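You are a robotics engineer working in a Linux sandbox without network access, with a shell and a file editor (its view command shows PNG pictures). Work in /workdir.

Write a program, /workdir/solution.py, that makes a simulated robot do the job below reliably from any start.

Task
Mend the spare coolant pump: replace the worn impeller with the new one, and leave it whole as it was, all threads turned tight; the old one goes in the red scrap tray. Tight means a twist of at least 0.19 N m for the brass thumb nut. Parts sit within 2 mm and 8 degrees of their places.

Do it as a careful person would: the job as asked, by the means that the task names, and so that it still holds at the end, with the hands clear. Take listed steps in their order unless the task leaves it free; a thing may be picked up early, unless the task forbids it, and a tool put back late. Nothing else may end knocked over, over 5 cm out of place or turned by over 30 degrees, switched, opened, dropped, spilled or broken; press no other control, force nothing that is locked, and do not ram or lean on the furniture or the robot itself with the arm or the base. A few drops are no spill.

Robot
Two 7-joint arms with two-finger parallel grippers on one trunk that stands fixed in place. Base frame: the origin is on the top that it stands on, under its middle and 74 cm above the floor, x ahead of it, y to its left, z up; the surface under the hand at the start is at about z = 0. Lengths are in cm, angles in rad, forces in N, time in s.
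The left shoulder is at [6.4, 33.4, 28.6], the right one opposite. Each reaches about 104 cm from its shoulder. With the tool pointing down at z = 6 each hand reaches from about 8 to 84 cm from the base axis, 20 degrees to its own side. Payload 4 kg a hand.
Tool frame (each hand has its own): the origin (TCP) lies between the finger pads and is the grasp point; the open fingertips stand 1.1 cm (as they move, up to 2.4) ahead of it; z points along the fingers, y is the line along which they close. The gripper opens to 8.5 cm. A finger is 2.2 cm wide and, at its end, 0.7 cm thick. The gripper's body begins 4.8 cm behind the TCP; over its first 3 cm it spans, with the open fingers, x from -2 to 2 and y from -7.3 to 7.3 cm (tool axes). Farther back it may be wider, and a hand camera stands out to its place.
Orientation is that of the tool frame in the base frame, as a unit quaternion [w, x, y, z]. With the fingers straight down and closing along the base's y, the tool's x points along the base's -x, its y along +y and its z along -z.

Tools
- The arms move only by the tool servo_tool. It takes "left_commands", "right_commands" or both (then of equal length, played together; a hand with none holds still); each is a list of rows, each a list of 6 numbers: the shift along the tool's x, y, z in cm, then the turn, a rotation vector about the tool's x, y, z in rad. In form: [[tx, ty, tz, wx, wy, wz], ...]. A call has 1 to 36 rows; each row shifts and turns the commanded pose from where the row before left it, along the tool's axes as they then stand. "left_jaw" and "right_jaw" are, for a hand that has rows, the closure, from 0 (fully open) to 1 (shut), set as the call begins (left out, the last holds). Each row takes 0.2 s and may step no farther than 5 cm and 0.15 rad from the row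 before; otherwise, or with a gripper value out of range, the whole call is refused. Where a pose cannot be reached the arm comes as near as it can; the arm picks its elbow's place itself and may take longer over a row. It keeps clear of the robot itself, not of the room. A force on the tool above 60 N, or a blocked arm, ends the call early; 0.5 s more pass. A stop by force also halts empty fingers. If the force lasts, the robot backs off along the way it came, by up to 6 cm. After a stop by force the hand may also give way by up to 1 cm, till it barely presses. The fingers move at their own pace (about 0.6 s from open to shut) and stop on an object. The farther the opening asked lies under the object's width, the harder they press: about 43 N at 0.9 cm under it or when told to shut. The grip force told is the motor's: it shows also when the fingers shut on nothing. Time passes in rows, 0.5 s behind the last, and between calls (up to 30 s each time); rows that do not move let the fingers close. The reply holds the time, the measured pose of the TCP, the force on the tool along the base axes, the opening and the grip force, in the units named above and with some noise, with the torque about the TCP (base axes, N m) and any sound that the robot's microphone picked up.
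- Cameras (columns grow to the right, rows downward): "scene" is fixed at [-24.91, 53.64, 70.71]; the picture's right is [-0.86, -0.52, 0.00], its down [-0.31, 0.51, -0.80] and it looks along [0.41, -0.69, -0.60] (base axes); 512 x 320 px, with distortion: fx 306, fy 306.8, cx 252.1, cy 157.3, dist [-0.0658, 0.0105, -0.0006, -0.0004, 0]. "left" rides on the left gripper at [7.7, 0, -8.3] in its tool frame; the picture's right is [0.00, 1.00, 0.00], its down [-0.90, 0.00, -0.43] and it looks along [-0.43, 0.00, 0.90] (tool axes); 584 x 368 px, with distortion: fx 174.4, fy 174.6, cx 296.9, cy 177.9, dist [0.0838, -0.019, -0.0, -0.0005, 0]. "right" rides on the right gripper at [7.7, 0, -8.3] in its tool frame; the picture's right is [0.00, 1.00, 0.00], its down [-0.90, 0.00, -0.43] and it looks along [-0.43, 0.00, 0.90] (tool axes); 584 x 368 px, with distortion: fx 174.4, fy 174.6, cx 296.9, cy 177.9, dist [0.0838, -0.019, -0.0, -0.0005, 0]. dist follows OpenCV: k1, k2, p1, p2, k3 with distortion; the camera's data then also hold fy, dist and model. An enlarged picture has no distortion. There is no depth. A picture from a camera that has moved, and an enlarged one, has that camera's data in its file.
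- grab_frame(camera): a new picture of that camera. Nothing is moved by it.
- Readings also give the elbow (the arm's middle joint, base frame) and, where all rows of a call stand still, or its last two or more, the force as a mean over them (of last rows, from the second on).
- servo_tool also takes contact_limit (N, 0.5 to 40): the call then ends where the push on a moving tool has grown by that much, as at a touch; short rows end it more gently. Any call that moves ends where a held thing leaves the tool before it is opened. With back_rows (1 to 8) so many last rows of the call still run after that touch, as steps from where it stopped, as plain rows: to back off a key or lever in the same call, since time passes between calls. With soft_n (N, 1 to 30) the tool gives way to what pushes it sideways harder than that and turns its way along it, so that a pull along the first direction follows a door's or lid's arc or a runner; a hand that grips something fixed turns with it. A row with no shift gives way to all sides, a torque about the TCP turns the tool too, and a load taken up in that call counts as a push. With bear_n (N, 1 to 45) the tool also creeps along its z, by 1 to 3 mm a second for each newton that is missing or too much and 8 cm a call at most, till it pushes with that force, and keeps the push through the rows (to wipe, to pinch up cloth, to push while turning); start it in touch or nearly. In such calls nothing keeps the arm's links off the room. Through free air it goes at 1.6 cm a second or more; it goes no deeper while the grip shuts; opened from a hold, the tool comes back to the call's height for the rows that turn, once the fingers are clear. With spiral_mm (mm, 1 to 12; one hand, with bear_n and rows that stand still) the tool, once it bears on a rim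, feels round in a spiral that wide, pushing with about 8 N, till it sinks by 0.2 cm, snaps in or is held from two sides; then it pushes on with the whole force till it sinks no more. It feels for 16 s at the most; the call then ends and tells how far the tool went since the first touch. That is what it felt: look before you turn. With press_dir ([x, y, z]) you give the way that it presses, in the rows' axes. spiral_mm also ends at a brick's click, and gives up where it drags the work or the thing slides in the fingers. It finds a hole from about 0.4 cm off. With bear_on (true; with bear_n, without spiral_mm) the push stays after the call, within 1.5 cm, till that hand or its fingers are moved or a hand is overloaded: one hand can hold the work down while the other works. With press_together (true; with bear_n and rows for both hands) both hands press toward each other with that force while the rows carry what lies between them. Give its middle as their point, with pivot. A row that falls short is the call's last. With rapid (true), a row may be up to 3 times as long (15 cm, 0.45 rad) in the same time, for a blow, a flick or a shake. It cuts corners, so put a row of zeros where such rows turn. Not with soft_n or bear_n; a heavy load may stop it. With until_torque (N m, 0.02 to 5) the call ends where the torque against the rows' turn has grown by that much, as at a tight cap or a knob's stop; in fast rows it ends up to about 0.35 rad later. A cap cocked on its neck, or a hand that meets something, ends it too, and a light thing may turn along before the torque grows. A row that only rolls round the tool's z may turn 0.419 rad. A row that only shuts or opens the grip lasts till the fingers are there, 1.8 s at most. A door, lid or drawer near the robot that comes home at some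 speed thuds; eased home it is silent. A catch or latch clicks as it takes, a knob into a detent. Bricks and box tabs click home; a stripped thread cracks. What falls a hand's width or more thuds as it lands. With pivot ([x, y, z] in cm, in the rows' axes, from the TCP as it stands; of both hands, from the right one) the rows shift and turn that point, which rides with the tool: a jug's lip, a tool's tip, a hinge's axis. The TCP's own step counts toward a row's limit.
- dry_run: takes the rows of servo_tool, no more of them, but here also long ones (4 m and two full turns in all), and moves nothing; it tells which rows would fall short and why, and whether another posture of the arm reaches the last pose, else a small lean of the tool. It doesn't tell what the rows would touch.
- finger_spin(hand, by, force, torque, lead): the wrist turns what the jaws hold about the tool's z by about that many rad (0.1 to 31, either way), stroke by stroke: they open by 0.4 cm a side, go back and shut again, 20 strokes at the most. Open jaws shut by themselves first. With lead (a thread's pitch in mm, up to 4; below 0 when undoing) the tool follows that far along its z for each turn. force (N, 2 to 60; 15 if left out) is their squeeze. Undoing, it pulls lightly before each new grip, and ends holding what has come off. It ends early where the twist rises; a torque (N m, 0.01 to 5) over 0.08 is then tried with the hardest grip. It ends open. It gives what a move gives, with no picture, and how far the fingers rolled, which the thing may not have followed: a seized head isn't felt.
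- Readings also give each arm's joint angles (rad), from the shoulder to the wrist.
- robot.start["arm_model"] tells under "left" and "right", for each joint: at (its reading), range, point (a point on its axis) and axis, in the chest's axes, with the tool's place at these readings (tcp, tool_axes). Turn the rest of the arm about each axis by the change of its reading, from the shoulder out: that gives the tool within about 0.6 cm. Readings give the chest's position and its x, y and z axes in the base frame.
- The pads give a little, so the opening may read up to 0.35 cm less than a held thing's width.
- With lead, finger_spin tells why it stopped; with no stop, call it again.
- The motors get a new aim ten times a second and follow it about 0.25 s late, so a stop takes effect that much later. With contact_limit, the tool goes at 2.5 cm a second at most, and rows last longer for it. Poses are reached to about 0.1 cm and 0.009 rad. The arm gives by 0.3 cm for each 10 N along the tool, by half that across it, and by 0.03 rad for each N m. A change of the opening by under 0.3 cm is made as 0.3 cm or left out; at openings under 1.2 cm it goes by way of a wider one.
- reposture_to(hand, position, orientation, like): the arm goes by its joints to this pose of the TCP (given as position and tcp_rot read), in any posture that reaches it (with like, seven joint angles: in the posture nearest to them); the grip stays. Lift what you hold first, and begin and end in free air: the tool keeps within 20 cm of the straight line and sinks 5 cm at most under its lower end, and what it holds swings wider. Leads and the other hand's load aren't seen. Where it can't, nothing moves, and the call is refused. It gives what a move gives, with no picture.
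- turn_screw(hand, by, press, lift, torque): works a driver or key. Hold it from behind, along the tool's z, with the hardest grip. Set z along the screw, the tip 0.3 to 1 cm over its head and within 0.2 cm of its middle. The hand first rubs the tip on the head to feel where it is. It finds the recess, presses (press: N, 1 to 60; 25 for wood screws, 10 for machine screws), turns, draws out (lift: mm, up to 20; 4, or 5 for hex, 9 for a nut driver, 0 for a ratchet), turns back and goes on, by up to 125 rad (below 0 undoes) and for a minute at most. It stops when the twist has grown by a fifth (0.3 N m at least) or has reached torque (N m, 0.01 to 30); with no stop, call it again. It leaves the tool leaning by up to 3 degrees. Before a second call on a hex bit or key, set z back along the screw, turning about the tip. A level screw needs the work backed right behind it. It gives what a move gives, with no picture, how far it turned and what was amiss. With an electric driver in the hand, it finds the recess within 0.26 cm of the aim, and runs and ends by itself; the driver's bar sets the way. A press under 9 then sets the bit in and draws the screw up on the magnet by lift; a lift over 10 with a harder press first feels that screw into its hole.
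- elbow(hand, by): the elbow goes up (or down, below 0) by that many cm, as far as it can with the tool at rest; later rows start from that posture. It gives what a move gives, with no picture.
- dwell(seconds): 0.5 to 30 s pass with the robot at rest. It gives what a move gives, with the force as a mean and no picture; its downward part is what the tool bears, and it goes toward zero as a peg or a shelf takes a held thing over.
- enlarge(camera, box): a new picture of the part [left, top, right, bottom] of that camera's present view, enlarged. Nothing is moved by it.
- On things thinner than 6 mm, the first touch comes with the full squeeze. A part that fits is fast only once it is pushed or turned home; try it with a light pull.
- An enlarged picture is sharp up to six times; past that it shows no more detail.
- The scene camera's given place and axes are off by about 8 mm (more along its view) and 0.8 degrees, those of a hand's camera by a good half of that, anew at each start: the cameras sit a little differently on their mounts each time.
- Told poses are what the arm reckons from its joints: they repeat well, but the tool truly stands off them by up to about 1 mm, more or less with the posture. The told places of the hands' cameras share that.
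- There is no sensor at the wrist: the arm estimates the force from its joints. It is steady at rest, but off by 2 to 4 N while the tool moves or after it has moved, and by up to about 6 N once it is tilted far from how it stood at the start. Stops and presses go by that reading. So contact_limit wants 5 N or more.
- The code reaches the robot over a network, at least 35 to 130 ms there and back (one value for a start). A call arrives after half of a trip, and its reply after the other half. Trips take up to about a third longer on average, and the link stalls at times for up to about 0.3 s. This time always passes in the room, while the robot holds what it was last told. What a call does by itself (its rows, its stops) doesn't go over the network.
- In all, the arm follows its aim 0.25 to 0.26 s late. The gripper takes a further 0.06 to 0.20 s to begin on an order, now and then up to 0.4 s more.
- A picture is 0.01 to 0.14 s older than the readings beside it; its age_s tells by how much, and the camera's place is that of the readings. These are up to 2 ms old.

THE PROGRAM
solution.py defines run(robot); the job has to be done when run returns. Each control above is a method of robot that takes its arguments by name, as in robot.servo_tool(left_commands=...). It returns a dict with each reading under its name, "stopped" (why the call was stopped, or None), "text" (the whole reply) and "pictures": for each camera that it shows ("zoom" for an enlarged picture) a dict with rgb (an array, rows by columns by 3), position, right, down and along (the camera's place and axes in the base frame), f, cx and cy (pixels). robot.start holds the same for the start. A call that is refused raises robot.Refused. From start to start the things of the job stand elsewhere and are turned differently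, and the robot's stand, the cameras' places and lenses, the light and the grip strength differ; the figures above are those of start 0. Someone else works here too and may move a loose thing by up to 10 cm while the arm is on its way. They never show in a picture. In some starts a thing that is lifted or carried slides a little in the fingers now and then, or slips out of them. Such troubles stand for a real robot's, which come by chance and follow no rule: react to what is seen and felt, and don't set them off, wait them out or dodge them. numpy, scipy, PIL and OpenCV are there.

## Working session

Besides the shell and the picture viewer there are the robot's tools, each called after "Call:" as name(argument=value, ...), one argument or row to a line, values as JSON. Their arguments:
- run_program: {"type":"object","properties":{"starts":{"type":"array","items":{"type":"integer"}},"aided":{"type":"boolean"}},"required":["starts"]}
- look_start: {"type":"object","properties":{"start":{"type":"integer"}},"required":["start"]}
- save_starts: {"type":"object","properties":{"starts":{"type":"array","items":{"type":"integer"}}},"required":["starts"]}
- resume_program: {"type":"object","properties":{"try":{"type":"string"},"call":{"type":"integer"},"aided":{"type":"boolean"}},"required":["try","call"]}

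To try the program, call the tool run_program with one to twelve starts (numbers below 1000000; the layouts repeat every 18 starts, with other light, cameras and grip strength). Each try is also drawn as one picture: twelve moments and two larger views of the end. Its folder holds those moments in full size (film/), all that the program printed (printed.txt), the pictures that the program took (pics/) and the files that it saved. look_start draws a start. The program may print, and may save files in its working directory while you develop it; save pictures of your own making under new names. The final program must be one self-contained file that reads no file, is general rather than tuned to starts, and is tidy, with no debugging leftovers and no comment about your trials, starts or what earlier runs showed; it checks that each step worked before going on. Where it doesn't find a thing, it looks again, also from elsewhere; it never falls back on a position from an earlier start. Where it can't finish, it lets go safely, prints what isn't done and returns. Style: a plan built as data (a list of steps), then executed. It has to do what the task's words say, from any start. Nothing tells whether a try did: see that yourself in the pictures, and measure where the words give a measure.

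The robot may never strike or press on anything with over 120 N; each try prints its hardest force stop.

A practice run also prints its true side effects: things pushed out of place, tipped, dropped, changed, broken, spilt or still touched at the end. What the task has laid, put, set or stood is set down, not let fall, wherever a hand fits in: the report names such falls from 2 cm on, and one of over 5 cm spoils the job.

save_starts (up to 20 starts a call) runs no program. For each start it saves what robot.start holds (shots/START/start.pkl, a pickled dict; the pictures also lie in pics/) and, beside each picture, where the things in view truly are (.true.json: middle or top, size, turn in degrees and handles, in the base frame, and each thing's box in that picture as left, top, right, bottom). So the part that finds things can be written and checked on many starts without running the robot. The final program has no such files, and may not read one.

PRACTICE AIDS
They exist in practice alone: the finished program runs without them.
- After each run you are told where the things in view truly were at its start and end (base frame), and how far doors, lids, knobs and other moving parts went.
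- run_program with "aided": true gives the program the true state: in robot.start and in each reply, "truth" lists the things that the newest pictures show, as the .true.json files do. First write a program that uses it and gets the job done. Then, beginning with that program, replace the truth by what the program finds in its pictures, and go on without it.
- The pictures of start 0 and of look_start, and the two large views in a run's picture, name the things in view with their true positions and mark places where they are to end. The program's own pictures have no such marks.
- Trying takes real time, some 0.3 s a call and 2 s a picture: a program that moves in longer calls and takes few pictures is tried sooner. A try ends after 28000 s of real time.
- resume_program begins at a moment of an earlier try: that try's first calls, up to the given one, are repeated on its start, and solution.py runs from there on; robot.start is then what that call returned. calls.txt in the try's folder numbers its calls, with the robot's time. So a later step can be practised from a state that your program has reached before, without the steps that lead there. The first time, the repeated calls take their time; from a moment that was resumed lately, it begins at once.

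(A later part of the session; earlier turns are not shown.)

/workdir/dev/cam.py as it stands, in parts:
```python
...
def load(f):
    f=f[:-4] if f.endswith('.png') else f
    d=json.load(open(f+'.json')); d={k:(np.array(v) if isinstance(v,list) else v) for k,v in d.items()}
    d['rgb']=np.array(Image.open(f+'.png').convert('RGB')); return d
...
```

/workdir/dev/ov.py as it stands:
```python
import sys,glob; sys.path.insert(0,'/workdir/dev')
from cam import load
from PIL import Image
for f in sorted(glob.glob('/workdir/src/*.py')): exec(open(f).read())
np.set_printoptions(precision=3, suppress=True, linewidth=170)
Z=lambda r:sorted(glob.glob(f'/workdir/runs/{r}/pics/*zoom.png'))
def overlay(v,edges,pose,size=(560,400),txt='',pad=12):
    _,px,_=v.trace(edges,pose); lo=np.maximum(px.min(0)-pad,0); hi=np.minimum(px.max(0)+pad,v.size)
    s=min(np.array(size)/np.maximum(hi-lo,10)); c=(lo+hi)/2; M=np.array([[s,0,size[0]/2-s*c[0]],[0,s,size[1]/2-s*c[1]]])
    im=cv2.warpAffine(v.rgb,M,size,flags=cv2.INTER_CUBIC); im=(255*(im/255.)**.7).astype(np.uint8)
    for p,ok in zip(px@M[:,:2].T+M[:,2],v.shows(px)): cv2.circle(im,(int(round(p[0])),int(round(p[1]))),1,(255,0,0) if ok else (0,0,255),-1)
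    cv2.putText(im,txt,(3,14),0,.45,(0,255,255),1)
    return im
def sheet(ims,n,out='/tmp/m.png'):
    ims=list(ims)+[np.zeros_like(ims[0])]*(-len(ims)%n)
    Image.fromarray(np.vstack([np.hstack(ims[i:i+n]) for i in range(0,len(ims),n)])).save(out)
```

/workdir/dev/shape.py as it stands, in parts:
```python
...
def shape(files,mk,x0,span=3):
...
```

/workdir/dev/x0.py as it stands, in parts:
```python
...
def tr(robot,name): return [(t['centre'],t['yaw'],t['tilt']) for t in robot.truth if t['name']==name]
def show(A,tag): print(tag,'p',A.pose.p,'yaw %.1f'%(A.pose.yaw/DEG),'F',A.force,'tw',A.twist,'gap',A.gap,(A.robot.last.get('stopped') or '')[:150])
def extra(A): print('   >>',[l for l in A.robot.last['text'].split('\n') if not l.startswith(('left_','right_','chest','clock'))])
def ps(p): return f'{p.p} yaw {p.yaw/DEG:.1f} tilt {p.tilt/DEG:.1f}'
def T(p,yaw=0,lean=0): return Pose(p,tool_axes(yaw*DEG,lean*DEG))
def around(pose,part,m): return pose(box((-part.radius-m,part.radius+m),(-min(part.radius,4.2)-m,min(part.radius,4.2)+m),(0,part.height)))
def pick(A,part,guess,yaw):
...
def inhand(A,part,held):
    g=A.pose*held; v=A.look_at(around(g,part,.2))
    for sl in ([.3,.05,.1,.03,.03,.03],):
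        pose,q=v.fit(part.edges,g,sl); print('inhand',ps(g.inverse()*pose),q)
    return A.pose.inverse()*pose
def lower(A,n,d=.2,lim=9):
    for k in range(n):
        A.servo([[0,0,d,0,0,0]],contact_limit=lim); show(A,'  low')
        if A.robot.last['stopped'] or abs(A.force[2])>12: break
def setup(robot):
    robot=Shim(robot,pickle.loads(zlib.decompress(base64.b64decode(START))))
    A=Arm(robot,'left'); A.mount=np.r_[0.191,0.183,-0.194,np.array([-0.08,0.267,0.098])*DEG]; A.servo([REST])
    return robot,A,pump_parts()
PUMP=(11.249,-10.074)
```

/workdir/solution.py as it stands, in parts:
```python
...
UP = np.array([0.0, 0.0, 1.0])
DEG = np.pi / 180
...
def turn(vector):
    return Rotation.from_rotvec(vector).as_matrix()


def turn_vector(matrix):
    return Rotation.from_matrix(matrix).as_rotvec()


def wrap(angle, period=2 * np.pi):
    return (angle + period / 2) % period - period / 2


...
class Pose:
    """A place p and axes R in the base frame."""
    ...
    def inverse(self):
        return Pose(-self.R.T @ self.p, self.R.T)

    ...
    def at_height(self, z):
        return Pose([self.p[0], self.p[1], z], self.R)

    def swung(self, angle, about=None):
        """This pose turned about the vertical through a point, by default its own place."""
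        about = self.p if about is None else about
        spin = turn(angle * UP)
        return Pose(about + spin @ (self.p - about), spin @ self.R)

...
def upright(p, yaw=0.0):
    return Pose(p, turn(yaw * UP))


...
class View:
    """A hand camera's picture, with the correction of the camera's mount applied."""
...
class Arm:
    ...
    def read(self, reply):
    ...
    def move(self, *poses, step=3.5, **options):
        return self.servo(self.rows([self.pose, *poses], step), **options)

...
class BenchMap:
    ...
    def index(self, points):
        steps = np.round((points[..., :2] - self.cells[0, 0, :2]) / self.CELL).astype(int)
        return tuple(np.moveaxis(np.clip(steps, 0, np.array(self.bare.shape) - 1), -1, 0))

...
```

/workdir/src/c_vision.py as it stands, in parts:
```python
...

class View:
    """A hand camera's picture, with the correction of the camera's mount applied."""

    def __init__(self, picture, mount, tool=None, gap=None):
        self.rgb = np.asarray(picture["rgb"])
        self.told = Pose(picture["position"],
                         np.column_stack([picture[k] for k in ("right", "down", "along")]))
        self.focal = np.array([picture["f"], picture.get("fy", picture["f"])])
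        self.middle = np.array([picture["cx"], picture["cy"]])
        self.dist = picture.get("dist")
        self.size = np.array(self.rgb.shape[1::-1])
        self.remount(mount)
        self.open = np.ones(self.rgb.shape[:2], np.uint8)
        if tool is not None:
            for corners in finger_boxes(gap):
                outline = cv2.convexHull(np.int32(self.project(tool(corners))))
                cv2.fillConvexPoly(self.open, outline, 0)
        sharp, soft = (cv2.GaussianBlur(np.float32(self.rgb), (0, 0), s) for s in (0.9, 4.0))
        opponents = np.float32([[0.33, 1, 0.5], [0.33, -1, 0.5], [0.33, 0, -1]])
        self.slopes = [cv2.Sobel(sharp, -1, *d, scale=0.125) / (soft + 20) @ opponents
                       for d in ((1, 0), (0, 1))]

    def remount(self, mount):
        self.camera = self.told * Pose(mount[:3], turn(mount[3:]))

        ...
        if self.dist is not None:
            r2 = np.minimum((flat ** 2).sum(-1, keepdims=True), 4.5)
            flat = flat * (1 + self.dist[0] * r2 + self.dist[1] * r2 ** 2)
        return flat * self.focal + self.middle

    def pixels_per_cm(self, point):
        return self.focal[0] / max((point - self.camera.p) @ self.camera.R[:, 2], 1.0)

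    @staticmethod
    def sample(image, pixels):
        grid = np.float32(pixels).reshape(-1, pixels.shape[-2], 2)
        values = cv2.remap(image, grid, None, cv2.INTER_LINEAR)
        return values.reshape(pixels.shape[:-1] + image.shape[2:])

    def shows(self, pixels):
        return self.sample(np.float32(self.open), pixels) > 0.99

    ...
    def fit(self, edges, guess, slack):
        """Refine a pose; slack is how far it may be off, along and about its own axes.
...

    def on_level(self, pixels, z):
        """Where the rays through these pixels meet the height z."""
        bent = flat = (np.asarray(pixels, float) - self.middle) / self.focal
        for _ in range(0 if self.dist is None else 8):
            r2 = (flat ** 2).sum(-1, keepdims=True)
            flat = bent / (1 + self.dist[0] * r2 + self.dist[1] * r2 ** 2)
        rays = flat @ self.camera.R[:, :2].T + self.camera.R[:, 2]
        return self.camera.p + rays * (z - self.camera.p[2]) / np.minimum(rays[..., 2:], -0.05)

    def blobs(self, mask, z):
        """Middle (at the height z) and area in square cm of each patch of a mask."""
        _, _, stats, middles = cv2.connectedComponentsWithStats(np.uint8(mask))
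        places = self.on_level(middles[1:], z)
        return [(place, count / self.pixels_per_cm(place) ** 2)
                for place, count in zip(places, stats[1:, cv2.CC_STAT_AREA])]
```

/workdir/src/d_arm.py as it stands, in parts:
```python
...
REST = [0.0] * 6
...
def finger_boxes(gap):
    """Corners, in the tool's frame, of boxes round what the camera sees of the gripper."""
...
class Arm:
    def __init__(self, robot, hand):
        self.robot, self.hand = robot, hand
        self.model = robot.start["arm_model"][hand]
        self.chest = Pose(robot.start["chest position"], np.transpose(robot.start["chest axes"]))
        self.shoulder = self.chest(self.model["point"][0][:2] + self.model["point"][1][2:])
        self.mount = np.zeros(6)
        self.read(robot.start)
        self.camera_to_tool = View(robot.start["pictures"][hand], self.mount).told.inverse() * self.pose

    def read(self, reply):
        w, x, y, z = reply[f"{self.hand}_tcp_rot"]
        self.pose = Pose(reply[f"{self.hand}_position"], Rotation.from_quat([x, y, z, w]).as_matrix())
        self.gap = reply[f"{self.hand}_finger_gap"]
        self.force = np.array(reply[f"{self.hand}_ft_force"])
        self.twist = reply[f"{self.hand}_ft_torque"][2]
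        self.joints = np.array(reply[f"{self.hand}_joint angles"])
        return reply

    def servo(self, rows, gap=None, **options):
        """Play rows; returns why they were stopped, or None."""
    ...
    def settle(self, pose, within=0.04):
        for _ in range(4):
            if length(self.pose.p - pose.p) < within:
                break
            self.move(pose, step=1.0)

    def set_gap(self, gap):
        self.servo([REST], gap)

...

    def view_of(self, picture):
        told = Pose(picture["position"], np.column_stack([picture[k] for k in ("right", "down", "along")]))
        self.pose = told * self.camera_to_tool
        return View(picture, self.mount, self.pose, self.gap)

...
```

View /tmp/m.png

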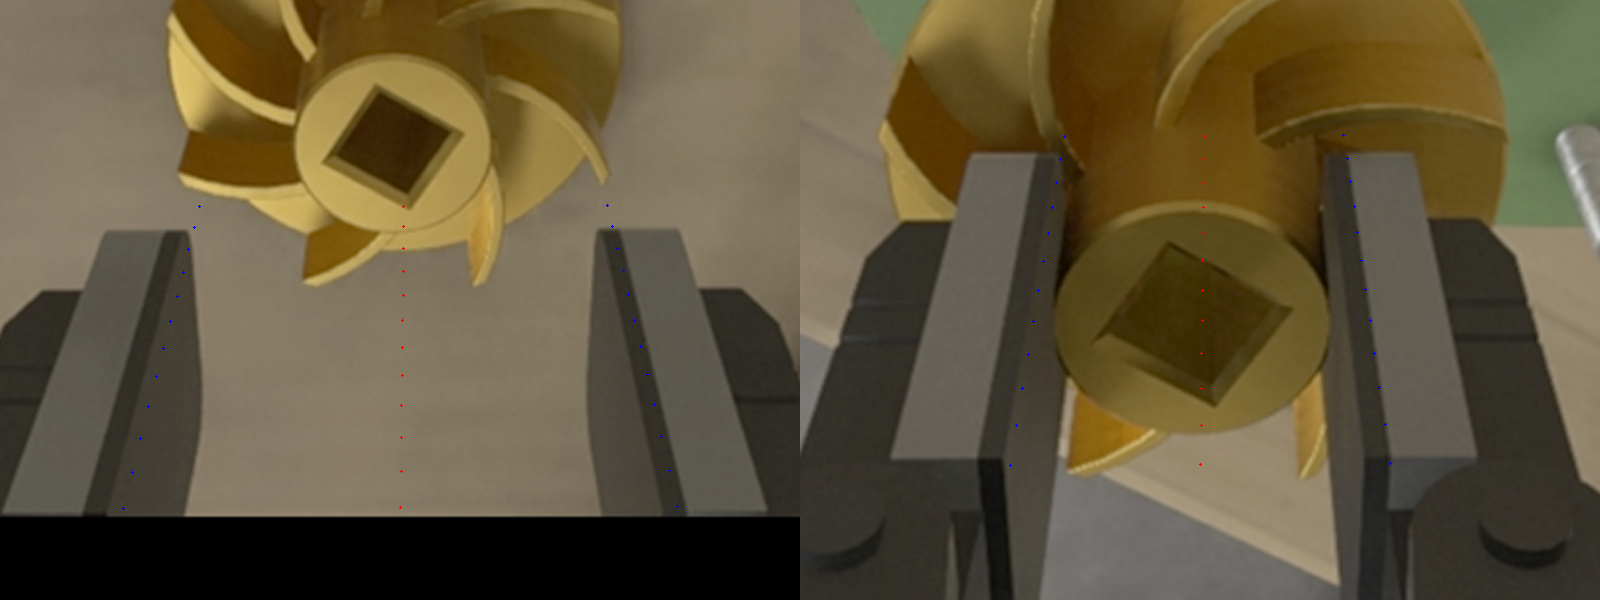

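```bash
cd /workdir && for f in shots/0/pics/000_left.json start0/pics/000_left.json runs/011_start0/pics/000_left.json runs/015_start0/pics/000_left.json runs/015_start0/pics/006_left.json runs/017_start0/pics/192_zoom.json runs/017_start0/pics/218_zoom.json; do echo $f; python3 -c "
import json;d=json.load(open('$f'));print({k:d[k] for k in ('position','right','down','along')})"; done; python3 -c "
import pickle
s=pickle.load(open('shots/0/start.pkl','rb'));print(s['left_position'],s['left_tcp_rot'],{k:v for k,v in s['pictures']['left'].items() if k!='rgb'})"; head -3 runs/015_start0/printed.txt
```

```text
shots/0/pics/000_left.json
{'position': [37.97, -5.67, 44.81], 'right': [0.0, 1.0, 0.0008], 'down': [0.9025, -0.0004, 0.4308], 'along': [0.4308, 0.0007, -0.9025]}
start0/pics/000_left.json
{'position': [37.97, -5.67, 44.81], 'right': [0.0, 1.0, 0.0008], 'down': [0.9025, -0.0004, 0.4308], 'along': [0.4308, 0.0007, -0.9025]}
runs/011_start0/pics/000_left.json
{'position': [37.97, -5.67, 44.81], 'right': [0.0, 1.0, 0.0008], 'down': [0.9025, -0.0004, 0.4308], 'along': [0.4308, 0.0007, -0.9025]}
runs/015_start0/pics/000_left.json
{'position': [37.97, -5.67, 44.81], 'right': [0.0, 1.0, 0.0008], 'down': [0.9025, -0.0004, 0.4308], 'along': [0.4308, 0.0007, -0.9025]}
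runs/015_start0/pics/006_left.json
{'position': [31.89, -8.09, 50.37], 'right': [0.0041, -1.0, -0.0025], 'down': [-0.9006, -0.0047, 0.4346], 'along': [-0.4346, 0.0005, -0.9006]}
runs/017_start0/pics/192_zoom.json
{'position': [22.82, -25.74, 16.46], 'right': [-0.0053, -1.0, 0.0021], 'down': [-0.9034, 0.0057, 0.4286], 'along': [-0.4286, 0.0003, -0.9035]}
runs/017_start0/pics/218_zoom.json
{'position': [17.77, -6.19, 24.06], 'right': [0.5254, -0.8508, -0.0072], 'down': [-0.7705, -0.4793, 0.4202], 'along': [-0.3609, -0.2153, -0.9074]}
[45.64, -5.57, 36.46] [0.0, 0.0, 1.0, 0.0] {'position': array([37.97, -5.67, 44.81]), 'right': array([0.e+00, 1.e+00, 8.e-04]), 'down': array([ 9.025e-01, -4.000e-04,  4.308e-01]), 'along': array([ 4.308e-01,  7.000e-04, -9.025e-01]), 'f': 174.4, 'cx': 296.9, 'cy': 177.9, 'fy': 174.6, 'dist': array([ 0.0838, -0.019 , -0.    , -0.0005,  0.    ]), 'model': 'radial', 'age_s': 0.052}
park t 2.2 p [ 53.95 -50.73  68.  ] yaw -151.2 z [ 0.841 -0.034] F [-0.7  0.  -1.8] T [-0.46 -0.24  0.03] gap 8.51 0.1 q [ 0.948 -0.218  1.21   1.148 -0.073  1.103 -2.508] stop None
sv t 8.3 p [24.1  -8.04 42.06] yaw 0.2 z [-0.008  0.002] F [-0.7  0.8 -0.8] T [ 0.13 -0.14 -0.02] gap 8.51 0.1 q [ 1.363  0.339  0.346  1.094 -0.12   1.731 -1.058] stop None
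```

```bash
cd /workdir && cat > /tmp/t.py <<'E'
exec(open('/workdir/dev/ov.py').read())
import pickle
for s in range(10):
    S=pickle.load(open(f'shots/{s}/start.pkl','rb'))
    class R: start=S
    print(s,*[(Arm(R,h).camera_to_tool.inverse().p, turn_vector(Arm(R,h).camera_to_tool.R)) for h in ('left','right')])
E
python3 /tmp/t.py
cat > dev/x1.py <<'E'
def run(robot):
    robot,A,P=setup(robot)
    A.move(A.pose.at_height(22))
    for p,y in (((11,-10,22),30),((11,-10,22),-60),((11,-10,22),-150),((30,0,22),-150),((30,0,22),30),((30,0,12),30)):
        A.move(T(p,y)); a=A.pose
        r=robot.enlarge(camera='left',box=[0,0,100,63]); c=View(r['pictures']['zoom'],np.zeros(6)).told
        A.read(robot.dwell(seconds=1)); b=A.pose
        r2=robot.enlarge(camera='left',box=[0,0,100,63]); c2=View(r2['pictures']['zoom'],np.zeros(6)).told
        print(y,a.p,b.p-a.p,c2.p-c.p,c2.p-b([7.7,0,-8.3]),turn_vector(c2.R.T@b.R))
    print(list(r),r['text'],list(robot.grab_frame(camera='left')))
E
cat src/*.py dev/start0.py dev/x0.py dev/x1.py > solution.py
```

```text
0 (array([ 7.671, -0.1  , -8.351]), array([ 0.35 ,  0.349, -1.543])) (array([ 7.712, -0.012, -8.207]), array([ 0.348,  0.348, -1.542]))
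1 (array([ 7.631, -0.14 , -8.391]), array([ 0.349,  0.347, -1.544])) (array([ 7.707, -0.018, -8.185]), array([ 0.35 ,  0.348, -1.544]))
2 (array([ 7.809, -0.004, -8.369]), array([ 0.349,  0.349, -1.542])) (array([ 7.69 ,  0.051, -8.22 ]), array([ 0.348,  0.349, -1.542]))
3 (array([ 7.76,  0.07, -8.35]), array([ 0.349,  0.348, -1.542])) (array([ 7.664,  0.055, -8.216]), array([ 0.347,  0.348, -1.543]))
4 (array([ 7.731, -0.075, -8.361]), array([ 0.35 ,  0.349, -1.541])) (array([ 7.66 ,  0.006, -8.26 ]), array([ 0.349,  0.349, -1.543]))
5 (array([ 7.744, -0.101, -8.386]), array([ 0.35 ,  0.346, -1.543])) (array([ 7.701, -0.029, -8.211]), array([ 0.35 ,  0.348, -1.543]))
6 (array([ 7.596, -0.04 , -8.334]), array([ 0.347,  0.35 , -1.542])) (array([ 7.699, -0.02 , -8.199]), array([ 0.348,  0.348, -1.542]))
7 (array([ 7.739, -0.065, -8.369]), array([ 0.349,  0.347, -1.543])) (array([ 7.717,  0.008, -8.225]), array([ 0.35 ,  0.347, -1.543]))
8 (array([ 7.71 ,  0.089, -8.36 ]), array([ 0.348,  0.35 , -1.543])) (array([ 7.671, -0.   , -8.221]), array([ 0.348,  0.349, -1.542]))
9 (array([ 7.764, -0.021, -8.356]), array([ 0.348,  0.348, -1.543])) (array([ 7.689,  0.02 , -8.259]), array([ 0.348,  0.349, -1.543]))
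```

Call:
resume_program(
  try="runs/017_start0",
  call=180,
  aided=true,
)

```text
start 0: the program ran to its end; ended at 362 s after 27 calls; force stops 0; side effects: pump impeller is still touched; picture: runs/018_start0/film.png
truly, at the start (base frame, cm): new impeller middle [15.1, -25.6, 1.3], turned 58.0 degrees; pump cover middle [11.2, -10.0, 12.7], turned -90.0 degrees; brass thumb nut middle [11.2, -4.2, 12.5], turned -90.0 degrees; brass thumb nut middle [11.2, -15.8, 12.5], turned -90.0 degrees; red scrap tray top [9.3, 17.2, 0.4], turned -83.0 degrees; leaflet middle [41.6, -38.2, 13.3], turned -105.0 degrees
truly, at the end (base frame, cm): new impeller middle [29.9, 0.0, 9.3], turned 88.0 degrees; pump cover middle [30.0, 7.9, 1.8], turned -90.0 degrees; white shaft cap middle [25.3, -16.0, 0.7], turned -72.0 degrees; brass thumb nut middle [25.0, -4.1, 0.8], turned 150.0 degrees; brass thumb nut middle [25.0, -10.1, 0.8], turned 151.0 degrees; worn impeller middle [9.1, 13.6, 1.7], turned 180.0 degrees; red scrap tray top [9.3, 17.2, 0.4], turned -83.0 degrees; red scrap tray middle [9.3, 17.2, 1.5], turned -83.0 degrees; leaflet middle [41.6, -38.2, 13.3], turned -105.0 degrees; small blue bin middle [52.2, 36.0, 5.0], turned -86.0 degrees
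30 [ 10.95 -10.01  21.98] [-0.02  0.01  0.05] [-0.02  0.    0.05] [ 0.012 -0.093  0.062] [ 0.349  0.348 -1.541]
-60 [ 11.1  -10.04  22.01] [0.   0.01 0.01] [0.   0.01 0.01] [ 0.002 -0.043  0.042] [ 0.348  0.349 -1.543]
-150 [10.95 -9.98 22.04] [-0.08 -0.01 -0.01] [-0.02 -0.01  0.02] [ 0.05  -0.072  0.08 ] [ 0.348  0.351 -1.542]
-150 [30.01  0.05 22.01] [-0.02 -0.02  0.  ] [-0.03 -0.02  0.01] [ 0.051 -0.09   0.081] [ 0.35   0.349 -1.543]
30 [30.05  0.05 22.06] [-0.01  0.   -0.01] [ 0.01 -0.02 -0.02] [ 0.026 -0.085  0.063] [ 0.35   0.348 -1.544]
30 [29.96  0.01 11.92] [0.   0.01 0.05] [0.02 0.   0.04] [ 0.023 -0.122  0.07 ] [ 0.348  0.349 -1.543]
['stopped', 'text', '5.91 times; it has an f, cx and cy of its own', 'truth', 'pictures'] 5.91 times; it has an f, cx and cy of its own ['stopped', 'text', 'taken', 'truth', 'pictures']
```

```bash
cd /workdir && python3 - <<'E'
import re
s=open('src/c_vision.py').read()
a=s.index('class View:'); b=s.index('        sharp, soft')
s=s[:a]+'''class Lens:
    """The geometry of a picture that is taken from the pose camera."""

    def __init__(self, picture, camera):
        self.camera = camera
        self.focal = np.array([picture["f"], picture.get("fy", picture["f"])])
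        self.middle = np.array([picture["cx"], picture["cy"]])
        self.bend = np.array(picture.get("dist", [0, 0]))[:2]
        self.size = np.array(np.shape(picture["rgb"])[1::-1])

    def stretch(self, flat):
        r2 = np.minimum((flat ** 2).sum(-1, keepdims=True), 4.5)
        return 1 + self.bend[0] * r2 + self.bend[1] * r2 ** 2

    def project(self, points):
        local = (np.asarray(points, float) - self.camera.p) @ self.camera.R
        flat = local[..., :2] / np.maximum(local[..., 2:], 0.05)
        return flat * self.stretch(flat) * self.focal + self.middle

    def pixels_per_cm(self, point):
        return self.focal[0] / max((point - self.camera.p) @ self.camera.R[:, 2], 1.0)

    def on_level(self, pixels, z):
        """Where the rays through these pixels meet the height z."""
        bent = flat = (np.asarray(pixels, float) - self.middle) / self.focal
        for _ in range(8):
            flat = bent / self.stretch(flat)
        rays = flat @ self.camera.R[:, :2].T + self.camera.R[:, 2]
        return self.camera.p + rays * (z - self.camera.p[2]) / np.minimum(rays[..., 2:], -0.05)


class View(Lens):
    """A hand camera's picture, without the part of it that the gripper hides."""

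    def __init__(self, picture, tool, mount, gap):
        super().__init__(picture, tool * mount)
        self.tool, self.rgb = tool, np.asarray(picture["rgb"])
        self.open = np.ones(self.rgb.shape[:2], np.uint8)
        for corners in finger_boxes(gap):
            cv2.fillConvexPoly(self.open, cv2.convexHull(np.int32(self.project(tool(corners)))), 0)
'''+s[b:]
a=s.index('    def remount'); b=s.index('    @staticmethod')
s=s[:a]+s[b:]
a=s.rindex('    def on_level'); b=s.index('    def blobs')
s=s[:a]+s[b:]
open('src/c_vision.py','w').write(s)
s=open('src/d_arm.py').read()
a=s.index('        self.mount = np.zeros(6)'); b=s.index('    def read')
s=s[:a]+'''        self.read(robot.start)
        self.picture = robot.start["pictures"][hand]
        axes = np.column_stack([self.picture[k] for k in ("right", "down", "along")])
        self.mount = self.pose.inverse() * Pose(self.picture["position"], axes)

'''+s[b:]
a=s.index('    def view_of')
s=s[:a]+'''    def rest(self):
        self.read(self.robot.dwell(seconds=0.5))

    def look_wide(self):
        picture = self.robot.grab_frame(camera=self.hand)["pictures"][self.hand]
        return View(picture, self.pose, self.mount, self.gap)

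    def look_at(self, points):
        """An enlarged picture, taken at rest, that holds these points."""
        self.rest()
        lens = Lens(self.picture, self.pose * self.mount)
        pixels = lens.project(points)
        half = lens.size / 2 * np.clip((np.ptp(pixels, axis=0) / lens.size).max(), 1 / 6, 0.9)
        middle = np.clip((pixels.min(0) + pixels.max(0)) / 2, half, lens.size - half)
        frame = [int(round(v)) for v in np.r_[middle - half, middle + half]]
        picture = self.robot.enlarge(camera=self.hand, box=frame)["pictures"]["zoom"]
        return View(picture, self.pose, self.mount, self.gap)
'''
open('src/d_arm.py','w').write(s)
s=open('dev/x0.py').read()
s=s.replace("A.mount=np.r_[0.191,0.183,-0.194,np.array([-0.08,0.267,0.098])*DEG]","A.mount=Pose([7.7,0,-8.365],A.mount.R)*Pose([0.191,0.183,-0.194],turn(np.array([-0.08,0.267,0.098])*DEG))").replace('PUMP=(11.249,-10.074)','PUMP=(11.224,-9.989)')
open('dev/x0.py','w').write(s)
E
cat > dev/x1.py <<'E'
def over(A,part,held,yaw,x=0):
    pose=upright([*PUMP,0],90*DEG)*Pose([x,0,part.entry+.4])
    if not part.period: pose=pose.swung(yaw*DEG-(pose*held.inverse()).yaw)
    else: pose=pose.swung(round((yaw*DEG-(pose*held.inverse()).yaw)/part.period)*part.period)
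    return pose*held.inverse()
def run(robot):
    robot,A,P=setup(robot)
    imp=P['new impeller']
    held=A.pose.inverse()*upright(A.pose.p-4.05*UP,89*DEG)
    A.move(A.pose.at_height(20))
    held=inhand(A,imp,held); print(held.p)
    goal=over(A,imp,held,30); A.move(goal); A.settle(goal); print(tr(robot,'new impeller'))
    lower(A,15,.3); print(tr(robot,'new impeller'))
    A.set_gap(3.3); A.move(A.pose.at_height(19)); v=A.look_at(around(upright([*PUMP,9.3]),imp,1)); p,q=v.fit(imp.edges,upright([*PUMP,9.3]),[.1,.1,.3,.02,.02,.1]); print(ps(p),q,tr(robot,'new impeller'))
    cap=P['cap']
    held=pick(A,cap,upright([25.3,-16,0]),0)
    A.move(T([11.2,-10,21],0)); held=inhand(A,cap,held); print(held.p)
    goal=over(A,cap,held,0); A.move(goal); A.settle(goal); 
    lower(A,10,.2);A.look_at(around(A.pose*held,cap,1));  print(tr(robot,'white shaft cap'))
    for f in (15,25,35):
        A.servo([REST]*5,bear_n=f); show(A,'bear'); extra(A)
    A.look_at(around(A.pose*held,cap,1));  print(tr(robot,'white shaft cap'))
E
cat src/*.py dev/start0.py dev/x0.py dev/x1.py > solution.py
```

```text
(no output)
```

Call:
resume_program(
  try="runs/017_start0",
  call=180,
  aided=true,
)

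```text
start 0: the program ran to its end; ended at 390 s after 59 calls; force stops 0; side effects: pump impeller is still touched; pump keeper is still touched; picture: runs/019_start0/film.png
truly, at the start (base frame, cm): new impeller middle [15.1, -25.6, 1.3], turned 58.0 degrees; pump cover middle [11.2, -10.0, 12.7], turned -90.0 degrees; brass thumb nut middle [11.2, -4.2, 12.5], turned -90.0 degrees; brass thumb nut middle [11.2, -15.8, 12.5], turned -90.0 degrees; red scrap tray top [9.3, 17.2, 0.4], turned -83.0 degrees; leaflet middle [41.6, -38.2, 13.3], turned -105.0 degrees
truly, at the end (base frame, cm): new impeller middle [11.2, -10.0, 10.6], turned 90.0 degrees; pump cover middle [30.0, 7.9, 1.8], turned -90.0 degrees; white shaft cap middle [11.2, -10.0, 12.6], turned -78.0 degrees; brass thumb nut middle [25.0, -4.1, 0.8], turned 150.0 degrees; brass thumb nut middle [25.0, -10.1, 0.8], turned 151.0 degrees; worn impeller middle [9.1, 13.6, 1.7], turned 180.0 degrees; red scrap tray top [9.3, 17.2, 0.4], turned -83.0 degrees; red scrap tray middle [9.3, 17.2, 1.5], turned -83.0 degrees; leaflet middle [41.6, -38.2, 13.3], turned -105.0 degrees
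low p [11.22 -9.97 16.03] yaw 32.7 F [-1.6  0.5 -1.1] tw 0.13 gap 2.18 
  low p [ 11.22 -10.    15.7 ] yaw 32.7 F [-1.9 -0.8 -1.4] tw 0.03 gap 2.18 
  low p [11.23 -9.98 15.41] yaw 32.7 F [-3.1 -0.1  0. ] tw 0.08 gap 2.18 
  low p [11.23 -9.96 15.1 ] yaw 32.7 F [-2.2  0.1  0.9] tw 0.07 gap 2.18 
  low p [11.26 -9.96 14.85] yaw 32.7 F [0.1 1.1 1.2] tw 0.11 gap 2.18 
  low p [11.25 -9.96 14.48] yaw 32.7 F [ 0.2 -0.1 -0.1] tw 0.08 gap 2.18 
  low p [11.23 -9.98 14.21] yaw 32.7 F [-0.8 -1.2 -1.1] tw 0.03 gap 2.18 
  low p [11.24 -9.93 13.92] yaw 32.7 F [-0.3 -1.7 -1.3] tw 0.04 gap 2.18 
  low p [11.26 -9.95 13.63] yaw 32.7 F [-1.5 -0.6 -0.5] tw 0.0 gap 2.18 
  low p [11.23 -9.96 13.33] yaw 32.7 F [-0.4 -0.9  0.4] tw 0.03 gap 2.18 
  low p [11.23 -9.96 13.31] yaw 32.7 F [-0.6  0.5  5.6] tw 0.04 gap 2.18 
  low p [11.23 -9.96 13.31] yaw 32.6 F [-0.8  2.7 11.9] tw 0.04 gap 2.18 
[([11.2, -10.0, 10.6], 90.0, 0)]
[ 11.143 -10.054   9.213] yaw 0.3 tilt 0.6 0.5840960825288112 [([11.2, -10.0, 10.6], 90.0, 0)]
cap seen [ 25.261 -16.022   0.014] yaw -0.0 tilt 0.1 0.9514299369413102
grip p [ 25.22 -16.     2.7 ] yaw -0.2 F [-1.7  1.  -0.5] tw -0.07 gap 1.6 
inhand [ 0.057 -0.034 -0.011] yaw 0.0 tilt 0.6 0.9259798136826396
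[0.013 0.007 2.678]
  low p [11.17 -9.97 15.59] yaw -0.1 F [ 0.9 -0.2  0.6] tw -0.05 gap 1.6 
  low p [11.2  -9.98 15.5 ] yaw -0.1 F [0.9 0.1 1.1] tw -0.07 gap 1.6 
  low p [ 11.18 -10.    15.3 ] yaw -0.1 F [-0.1  1.   1.9] tw -0.1 gap 1.6 
  low p [ 11.16 -10.    15.  ] yaw -0.1 F [0.9 0.9 1.7] tw -0.11 gap 1.6 
  low p [ 11.14 -10.02  14.87] yaw -0.1 F [-0.2  1.6  1.3] tw -0.02 gap 1.6 
  low p [11.16 -9.99 14.71] yaw -0.1 F [-1.4  1.9  2.1] tw -0.05 gap 1.6 
  low p [11.16 -9.99 14.7 ] yaw -0.1 F [-1.   2.7  5.2] tw -0.05 gap 1.6 
  low p [ 11.16 -10.01  14.68] yaw -0.1 F [-1.1  4.   9.3] tw -0.04 gap 1.6 
  low p [11.12 -9.98 14.63] yaw -0.0 F [-1.9  5.1 11.6] tw -0.01 gap 1.6 
  low p [11.12 -9.98 14.62] yaw -0.1 F [-3.2  6.7 15.8] tw -0.01 gap 1.6 
[([11.2, -10.0, 12.6], -73.0, 0)]
bear p [11.12 -9.98 14.62] yaw -0.1 F [-3.4  6.8 15.9] tw -0.01 gap 1.6 
   >> ["left joints allow a turn about the tool's z of: [5.585, -2.269]"]
bear p [11.11 -9.98 14.62] yaw -0.1 F [-3.5  9.2 23.8] tw 0.0 gap 1.6 
   >> ["left joints allow a turn about the tool's z of: [5.585, -2.269]"]
bear p [11.17 -9.97 14.31] yaw -0.1 F [-3.4 11.9 34.9] tw -0.03 gap 1.57 
   >> ["left joints allow a turn about the tool's z of: [5.585, -2.269]"]
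[([11.2, -10.0, 12.6], -78.0, 0)]
```

```bash
cd /workdir && sed -n '1,/^def run/p' dev/x1.py | head -n -1 >> dev/x0.py && tail -1 runs/019_start0/calls.txt && cat > dev/x1.py <<'E'
def roll(A,by,gap=None,pre=0,step=.41,**k):
    n=int(np.ceil(abs(by)/step)); return A.servo([REST]*pre+[[0,0,0,0,0,by/n]]*n,gap,**k)
def run(robot):
    robot,A,P=setup(robot)
    A.set_gap(2.9); A.move(A.pose.at_height(19))
    c=P['cover']
    held=pick(A,c,upright([30,7.9,0],-90*DEG),0)
    A.move(T([11.2,-10,21],0)); held=inhand(A,c,held); print(held.p)
    goal=over(A,c,held,0); A.move(goal); A.settle(goal); A.look_at(around(A.pose*held,c,.5))
    lower(A,12,.3);A.look_at(around(A.pose*held,c,.5));  print(tr(robot,'pump cover'))
    A.set_gap(5); A.move(A.pose.at_height(19))
    c=P['near nut']
    held=pick(A,c,upright([25,-4.1,0]),0)
    A.move(T([11.2,-4.2,21],0)); held=inhand(A,c,held); print(held.p)
    goal=over(A,c,held,0,5.8); A.move(goal); A.settle(goal); A.look_at(around(A.pose*held,c,.5))
    lower(A,12,.2);A.look_at(around(A.pose*held,c,.5));  print(tr(robot,'brass thumb nut'))
E
cat src/*.py dev/start0.py dev/x0.py dev/x1.py > solution.py; cat > /tmp/r <<'E'
E
```

```text
239 389.6 s enlarge
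```

Call:
resume_program(
  try="runs/019_start0",
  call=239,
  aided=true,
)

```text
start 0: the program ran to its end; ended at 460 s after 70 calls; force stops 0; side effects: pump nut is still touched; picture: runs/020_start0/film.png
truly, at the start (base frame, cm): new impeller middle [15.1, -25.6, 1.3], turned 58.0 degrees; pump cover middle [11.2, -10.0, 12.7], turned -90.0 degrees; brass thumb nut middle [11.2, -4.2, 12.5], turned -90.0 degrees; brass thumb nut middle [11.2, -15.8, 12.5], turned -90.0 degrees; red scrap tray top [9.3, 17.2, 0.4], turned -83.0 degrees; leaflet middle [41.6, -38.2, 13.3], turned -105.0 degrees
truly, at the end (base frame, cm): new impeller middle [11.2, -10.0, 10.6], turned 90.0 degrees; pump cover middle [11.2, -10.1, 12.7], turned -90.0 degrees; white shaft cap middle [11.2, -10.0, 12.6], turned -78.0 degrees; brass thumb nut middle [11.2, -4.2, 13.0], turned 150.0 degrees; brass thumb nut middle [25.0, -10.1, 0.8], turned 151.0 degrees; worn impeller middle [9.1, 13.6, 1.7], turned 180.0 degrees; red scrap tray top [9.3, 17.2, 0.4], turned -83.0 degrees; red scrap tray middle [9.3, 17.2, 1.5], turned -83.0 degrees
cover seen [29.967  7.89  -0.015] yaw -89.7 tilt 0.0 1.0
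grip p [29.93  7.95  3.53] yaw -0.1 F [-2.4 -0.6  0.1] tw 0.07 gap 3.78 
inhand [-0.073  0.004 -0.012] yaw -0.1 tilt 0.1 0.9661016949152542
[ 0.041 -0.003  3.517]
  low p [ 11.19 -10.05  17.07] yaw -0.1 F [-1.   0.9 -1. ] tw -0.03 gap 3.78 
  low p [ 11.18 -10.01  16.73] yaw -0.2 F [-1.   0.6  0.8] tw -0.05 gap 3.78 
  low p [11.2  -9.98 16.4 ] yaw -0.2 F [ 0.  -0.6 -0.9] tw 0.0 gap 3.78 
  low p [ 11.18 -10.    16.14] yaw -0.2 F [-0.2 -0.9 -0.2] tw 0.04 gap 3.78 
  low p [11.18 -9.98 15.84] yaw -0.2 F [-1.1 -0.6 -0.3] tw 0.06 gap 3.78 
  low p [11.18 -9.99 15.51] yaw -0.2 F [-1.   0.1 -1.9] tw 0.06 gap 3.78 
  low p [11.16 -9.96 15.24] yaw -0.2 F [-1.5  1.1 -2.1] tw 0.02 gap 3.78 
  low p [ 11.19 -10.    14.96] yaw -0.2 F [-1.1  1.4 -2.5] tw 0.0 gap 3.78 
  low p [ 11.18 -10.01  14.64] yaw -0.2 F [-1.   1.3 -2.5] tw -0.06 gap 3.78 
  low p [ 11.13 -10.05  14.41] yaw -0.1 F [1.5 2.9 3.7] tw 0.04 gap 3.78 
  low p [ 11.11 -10.04  14.41] yaw -0.2 F [-1.2  1.  -2.4] tw 0.09 gap 3.78 stopped in row 1 (left hand): the force on the tool changed by as much as was asked; the commanded pose now lies on the row's line, as far along as th
[([11.2, -10.1, 12.8], -90.0, 0)]
near nut seen [24.937 -4.118 -0.   ] yaw 0.0 tilt 0.0 0.9166666666666666
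grip p [24.96 -4.17  2.72] yaw 0.1 F [-2.7 -1.  -0.3] tw -0.01 gap 2.4 
inhand [ 0.004 -0.032 -0.026] yaw 0.0 tilt 1.5 0.9142857142857143
[-0.023 -0.042  2.716]
  low p [11.22 -4.13 16.36] yaw 0.2 F [-0.8  0.2 -2.3] tw 0.05 gap 2.4 
  low p [11.25 -4.17 16.16] yaw 0.4 F [-1.2  0.2 -2.3] tw 0.08 gap 2.4 
  low p [11.22 -4.17 15.98] yaw 0.2 F [-1.7  0.4 -1.1] tw 0.07 gap 2.4 
  low p [11.19 -4.15 15.94] yaw 0.2 F [-2.2  1.4  1.9] tw 0.1 gap 2.4 
  low p [11.18 -4.17 15.57] yaw 0.2 F [-2.3  1.5 -0.4] tw 0.21 gap 2.4 
  low p [11.18 -4.15 15.36] yaw 0.2 F [-2.5  1.2  0.4] tw 0.15 gap 2.4 
  low p [11.18 -4.14 15.14] yaw 0.2 F [-4.4  0.7 -0.3] tw 0.15 gap 2.4 
  low p [11.17 -4.13 15.03] yaw 0.2 F [-4.5  2.3  1. ] tw 0.18 gap 2.43 
  low p [11.17 -4.13 15.02] yaw 0.4 F [-4.7  3.   5.4] tw 0.19 gap 2.43 
  low p [11.17 -4.13 15.02] yaw 0.4 F [-4.7  4.7 10.2] tw 0.21 gap 2.43 
  low p [11.17 -4.13 15.02] yaw 0.4 F [-4.7  5.9 14.3] tw 0.2 gap 2.43 
[([11.2, -4.2, 13.0], 150.0, 0), ([25.0, -10.1, 0.8], 151.0, 0)]
```

```bash
cd /workdir && sed -n '1,/^def run/p' dev/x1.py | head -n -1 >> dev/x0.py && tail -1 runs/020_start0/calls.txt && cat > dev/x1.py <<'E'
def run(robot):
    robot,A,P=setup(robot)
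    A.servo([[0,0,-.45,0,0,0]]); A.set_gap(3.4); show(A,'open')
    z=15.0
    for k in range(14):
        y0=A.pose.yaw; roll(A,-wrap(30*DEG-y0-2)-2)
        G=T([11.224,-4.189,z],30); A.move(G); A.set_gap(0); show(A,'grip')
        A.servo([[0,0,.3*.1/6.283,0,0,.3]]*13,until_torque=.3); show(A,'   end'); 
        z-=3.9*.1/6.283
        if A.robot.last['stopped']:
            extra(A); A.read(robot.dwell(seconds=1)); show(A,'   dwell')
            if k>7: break
        A.set_gap(3.4)
    print(tr(robot,'brass thumb nut'))
E
cat src/*.py dev/start0.py dev/x0.py dev/x1.py > solution.py
```

```text
309 459.9 s enlarge
```

Call:
resume_program(
  try="runs/020_start0",
  call=309,
  aided=true,
)

```text
start 0: the program ran to its end; ended at 565 s after 53 calls; force stops 0; side effects: pump nut is still touched; picture: runs/021_start0/film.png
truly, at the start (base frame, cm): new impeller middle [15.1, -25.6, 1.3], turned 58.0 degrees; pump cover middle [11.2, -10.0, 12.7], turned -90.0 degrees; brass thumb nut middle [11.2, -4.2, 12.5], turned -90.0 degrees; brass thumb nut middle [11.2, -15.8, 12.5], turned -90.0 degrees; red scrap tray top [9.3, 17.2, 0.4], turned -83.0 degrees; leaflet middle [41.6, -38.2, 13.3], turned -105.0 degrees
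truly, at the end (base frame, cm): new impeller middle [11.2, -10.0, 10.6], turned 90.0 degrees; pump cover middle [11.2, -10.1, 12.7], turned -90.0 degrees; white shaft cap middle [11.2, -10.0, 12.6], turned -78.0 degrees; brass thumb nut middle [11.2, -4.2, 12.4], turned 130.0 degrees; brass thumb nut middle [25.0, -10.1, 0.8], turned 151.0 degrees; worn impeller middle [9.1, 13.6, 1.7], turned 180.0 degrees; red scrap tray top [9.3, 17.2, 0.4], turned -83.0 degrees; red scrap tray middle [9.3, 17.2, 1.5], turned -83.0 degrees
open p [11.18 -4.12 15.  ] yaw 0.2 F [-2.6 -0.1  0.6] tw 0.18 gap 3.46 
grip p [11.21 -4.18 14.95] yaw 29.8 F [ 0.2 -0.5  0.6] tw 0.11 gap 2.4 
   end p [11.2 -4.2 14.9] yaw 166.6 F [-3.4 -1.1 -1.1] tw 0.0 gap 2.4 
grip p [11.24 -4.17 14.98] yaw 29.7 F [-0.9  0.9  1.3] tw 0.03 gap 2.5 
   end p [11.16 -4.17 14.92] yaw 166.0 F [-4.5  2.7 -0.3] tw 0.07 gap 2.5 
grip p [11.22 -4.19 14.83] yaw 29.5 F [-1.1  1.1  1. ] tw 0.07 gap 2.43 
   end p [11.19 -4.18 14.73] yaw 165.8 F [-4.7 -0.2  1. ] tw 0.06 gap 2.43 
grip p [11.3  -4.12 14.78] yaw 29.5 F [ 0.  -1.7  0.3] tw 0.15 gap 2.5 
   end p [11.09 -4.14 14.73] yaw 166.2 F [-1.  -3.5  0.3] tw 0.06 gap 2.5 
grip p [11.31 -4.12 14.69] yaw 29.7 F [-0.9  2.1  1.1] tw 0.08 gap 2.43 
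   end p [11.09 -4.16 14.58] yaw 166.0 F [-6.1  1.6 -0.1] tw 0.04 gap 2.43 
grip p [11.27 -4.14 14.78] yaw 29.8 F [0.3 2.6 1.3] tw 0.12 gap 2.5 
   end p [11.13 -4.17 14.72] yaw 165.9 F [-6.1 -0.3 -0.6] tw 0.15 gap 2.5 
grip p [11.32 -4.1  14.6 ] yaw 29.9 F [-0.3  1.5  1.8] tw 0.08 gap 2.43 
   end p [11.06 -4.16 14.49] yaw 165.7 F [-5.8  4.8 -0.7] tw 0.04 gap 2.43 
grip p [11.25 -4.18 14.62] yaw 29.5 F [-1.3  1.7 -0.2] tw 0.05 gap 2.5 
   end p [11.14 -4.2  14.55] yaw 165.5 F [-6.8  2.5 -1.1] tw 0.0 gap 2.5 
grip p [11.3  -4.16 14.56] yaw 30.1 F [-2.2  1.   0.3] tw 0.02 gap 2.43 
   end p [11.08 -4.16 14.52] yaw 165.7 F [-6.8  0.5 -0.2] tw 0.05 gap 2.43 
grip p [11.3  -4.11 14.4 ] yaw 29.9 F [-1.8  1.4  1.7] tw 0.12 gap 2.5 
   end p [11.25 -4.13 14.29] yaw -139.0 F [-1.9 -0.3  0.1] tw -0.21 gap 2.4 stopped in row 11 (left hand): the torque grew by the amount asked; the commanded pose is now the measured one
   >> ["left joints allow a turn about the tool's z of: [3.316, -4.887]", 'stopped in row 11 (left hand): the torque grew by the amount asked; the commanded pose is now the measured one']
   dwell p [11.25 -4.13 14.29] yaw -138.7 F [-0.3  0.5  0.2] tw 0.01 gap 2.4 
[([11.2, -4.2, 12.4], 130.0, 0), ([25.0, -10.1, 0.8], 151.0, 0)]
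```

```bash
cd /workdir && tail -1 runs/021_start0/calls.txt && cat > dev/x1.py <<'E'
def run(robot):
    robot,A,P=setup(robot)
    def st(d):
        A.servo([[0,0,0,0,0,d]]+[REST]*5); r=robot.last
        print('yaw %.1f tw %.2f gap %.2f ff %.0f'%(A.pose.yaw/DEG,A.twist,A.gap,r['left_finger_force']),tr(robot,'brass thumb nut')[0][:2],[l for l in r['text'].split('\n') if not l.startswith(('left','right','chest','clock'))])
    for k in range(5): st(-.2)
    for k in range(26): st(.1)
E
cat src/*.py dev/start0.py dev/x0.py dev/x1.py > solution.py
```

```text
362 564.9 s dwell
```

Call:
resume_program(
  try="runs/021_start0",
  call=362,
  aided=true,
)

```text
start 0: the program ran to its end; ended at 622 s after 32 calls; force stops 0; side effects: pump nut is still touched; picture: runs/022_start0/film.png
truly, at the start (base frame, cm): new impeller middle [15.1, -25.6, 1.3], turned 58.0 degrees; pump cover middle [11.2, -10.0, 12.7], turned -90.0 degrees; brass thumb nut middle [11.2, -4.2, 12.5], turned -90.0 degrees; brass thumb nut middle [11.2, -15.8, 12.5], turned -90.0 degrees; red scrap tray top [9.3, 17.2, 0.4], turned -83.0 degrees; leaflet middle [41.6, -38.2, 13.3], turned -105.0 degrees
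truly, at the end (base frame, cm): pump cover middle [11.2, -10.1, 12.7], turned -90.0 degrees; brass thumb nut middle [11.2, -4.2, 12.4], turned 120.0 degrees; brass thumb nut middle [25.0, -10.1, 0.8], turned 151.0 degrees; worn impeller middle [9.1, 13.6, 1.7], turned 180.0 degrees; red scrap tray top [9.3, 17.2, 0.4], turned -83.0 degrees; red scrap tray middle [9.3, 17.2, 1.5], turned -83.0 degrees
yaw -127.5 tw -0.01 gap 2.40 ff 42 ([11.2, -4.2, 12.4], 141.0) []
yaw -115.6 tw -0.02 gap 2.40 ff 43 ([11.2, -4.2, 12.5], 153.0) []
yaw -104.3 tw 0.04 gap 2.40 ff 42 ([11.2, -4.2, 12.5], 164.0) []
yaw -92.8 tw 0.18 gap 2.40 ff 43 ([11.2, -4.2, 12.5], 175.0) []
yaw -81.4 tw 0.01 gap 2.40 ff 43 ([11.2, -4.2, 12.5], -173.0) []
yaw -87.1 tw 0.05 gap 2.40 ff 43 ([11.2, -4.2, 12.5], -179.0) []
yaw -92.8 tw -0.01 gap 2.40 ff 43 ([11.2, -4.2, 12.5], 176.0) []
yaw -98.5 tw 0.13 gap 2.40 ff 43 ([11.2, -4.2, 12.5], 170.0) []
yaw -104.2 tw 0.09 gap 2.40 ff 43 ([11.2, -4.2, 12.5], 164.0) []
yaw -110.1 tw 0.03 gap 2.40 ff 43 ([11.2, -4.2, 12.5], 158.0) []
yaw -115.3 tw -0.01 gap 2.40 ff 43 ([11.2, -4.2, 12.5], 153.0) []
yaw -121.2 tw 0.24 gap 2.40 ff 43 ([11.2, -4.2, 12.5], 147.0) []
yaw -127.0 tw 0.16 gap 2.40 ff 42 ([11.2, -4.2, 12.4], 142.0) []
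yaw -132.7 tw 0.14 gap 2.40 ff 43 ([11.2, -4.2, 12.4], 137.0) []
yaw -138.2 tw 0.14 gap 2.40 ff 43 ([11.2, -4.2, 12.4], 132.0) []
yaw -143.7 tw 0.42 gap 2.43 ff 43 ([11.2, -4.2, 12.4], 128.0) []
yaw -149.7 tw 0.25 gap 2.43 ff 43 ([11.2, -4.2, 12.4], 124.0) []
yaw -155.3 tw 0.25 gap 2.50 ff 42 ([11.2, -4.2, 12.4], 122.0) []
yaw -161.0 tw 0.32 gap 2.50 ff 42 ([11.2, -4.2, 12.4], 121.0) []
yaw -167.0 tw -0.04 gap 2.50 ff 43 ([11.2, -4.2, 12.4], 121.0) []
yaw -173.0 tw 0.02 gap 2.43 ff 43 ([11.2, -4.2, 12.4], 121.0) []
yaw -178.3 tw 0.22 gap 2.40 ff 43 ([11.2, -4.2, 12.4], 121.0) []
yaw 176.0 tw 0.37 gap 2.43 ff 43 ([11.2, -4.2, 12.4], 121.0) []
yaw 170.2 tw 0.27 gap 2.50 ff 43 ([11.2, -4.2, 12.4], 121.0) []
yaw 164.5 tw 0.18 gap 2.50 ff 43 ([11.2, -4.2, 12.4], 120.0) []
yaw 158.4 tw 0.12 gap 2.50 ff 43 ([11.2, -4.2, 12.4], 120.0) []
yaw 152.6 tw 0.09 gap 2.43 ff 43 ([11.2, -4.2, 12.4], 120.0) []
yaw 147.4 tw 0.20 gap 2.43 ff 43 ([11.2, -4.2, 12.4], 120.0) []
yaw 141.8 tw 0.26 gap 2.50 ff 43 ([11.2, -4.2, 12.4], 120.0) []
yaw 135.8 tw 0.21 gap 2.50 ff 43 ([11.2, -4.2, 12.4], 120.0) []
yaw 129.7 tw 0.03 gap 2.50 ff 43 ([11.2, -4.2, 12.4], 120.0) []
```

```bash
cd /workdir
cat > dev/x1.py <<'E'
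def run(robot):
    robot,A,P=setup(robot)
    for s in (.5,3):
        print(s,[A.read(robot.dwell(seconds=s))['left_ft_torque'][2] for k in range(6)])
    roll(A,-1.6)
    for tq in (.1,.15,.2,.25,.3,.35):
        A.servo([[0,0,0,0,0,.08]]*25,until_torque=tq); show(A,tq); print(tr(robot,'brass thumb nut')[0][:2]); roll(A,-1.4)
    A.read(robot.finger_spin(hand='left',by=3,torque=.25,lead=1,force=30)); show(A,'spin'); extra(A);print(tr(robot,'brass thumb nut')[0][:2])
    A.read(robot.finger_spin(hand='left',by=1,torque=.25,lead=1,force=30)); show(A,'spin'); extra(A);print(tr(robot,'brass thumb nut')[0][:2])
E
cat src/*.py dev/start0.py dev/x0.py dev/x1.py > solution.py
```

```text
(no output)
```

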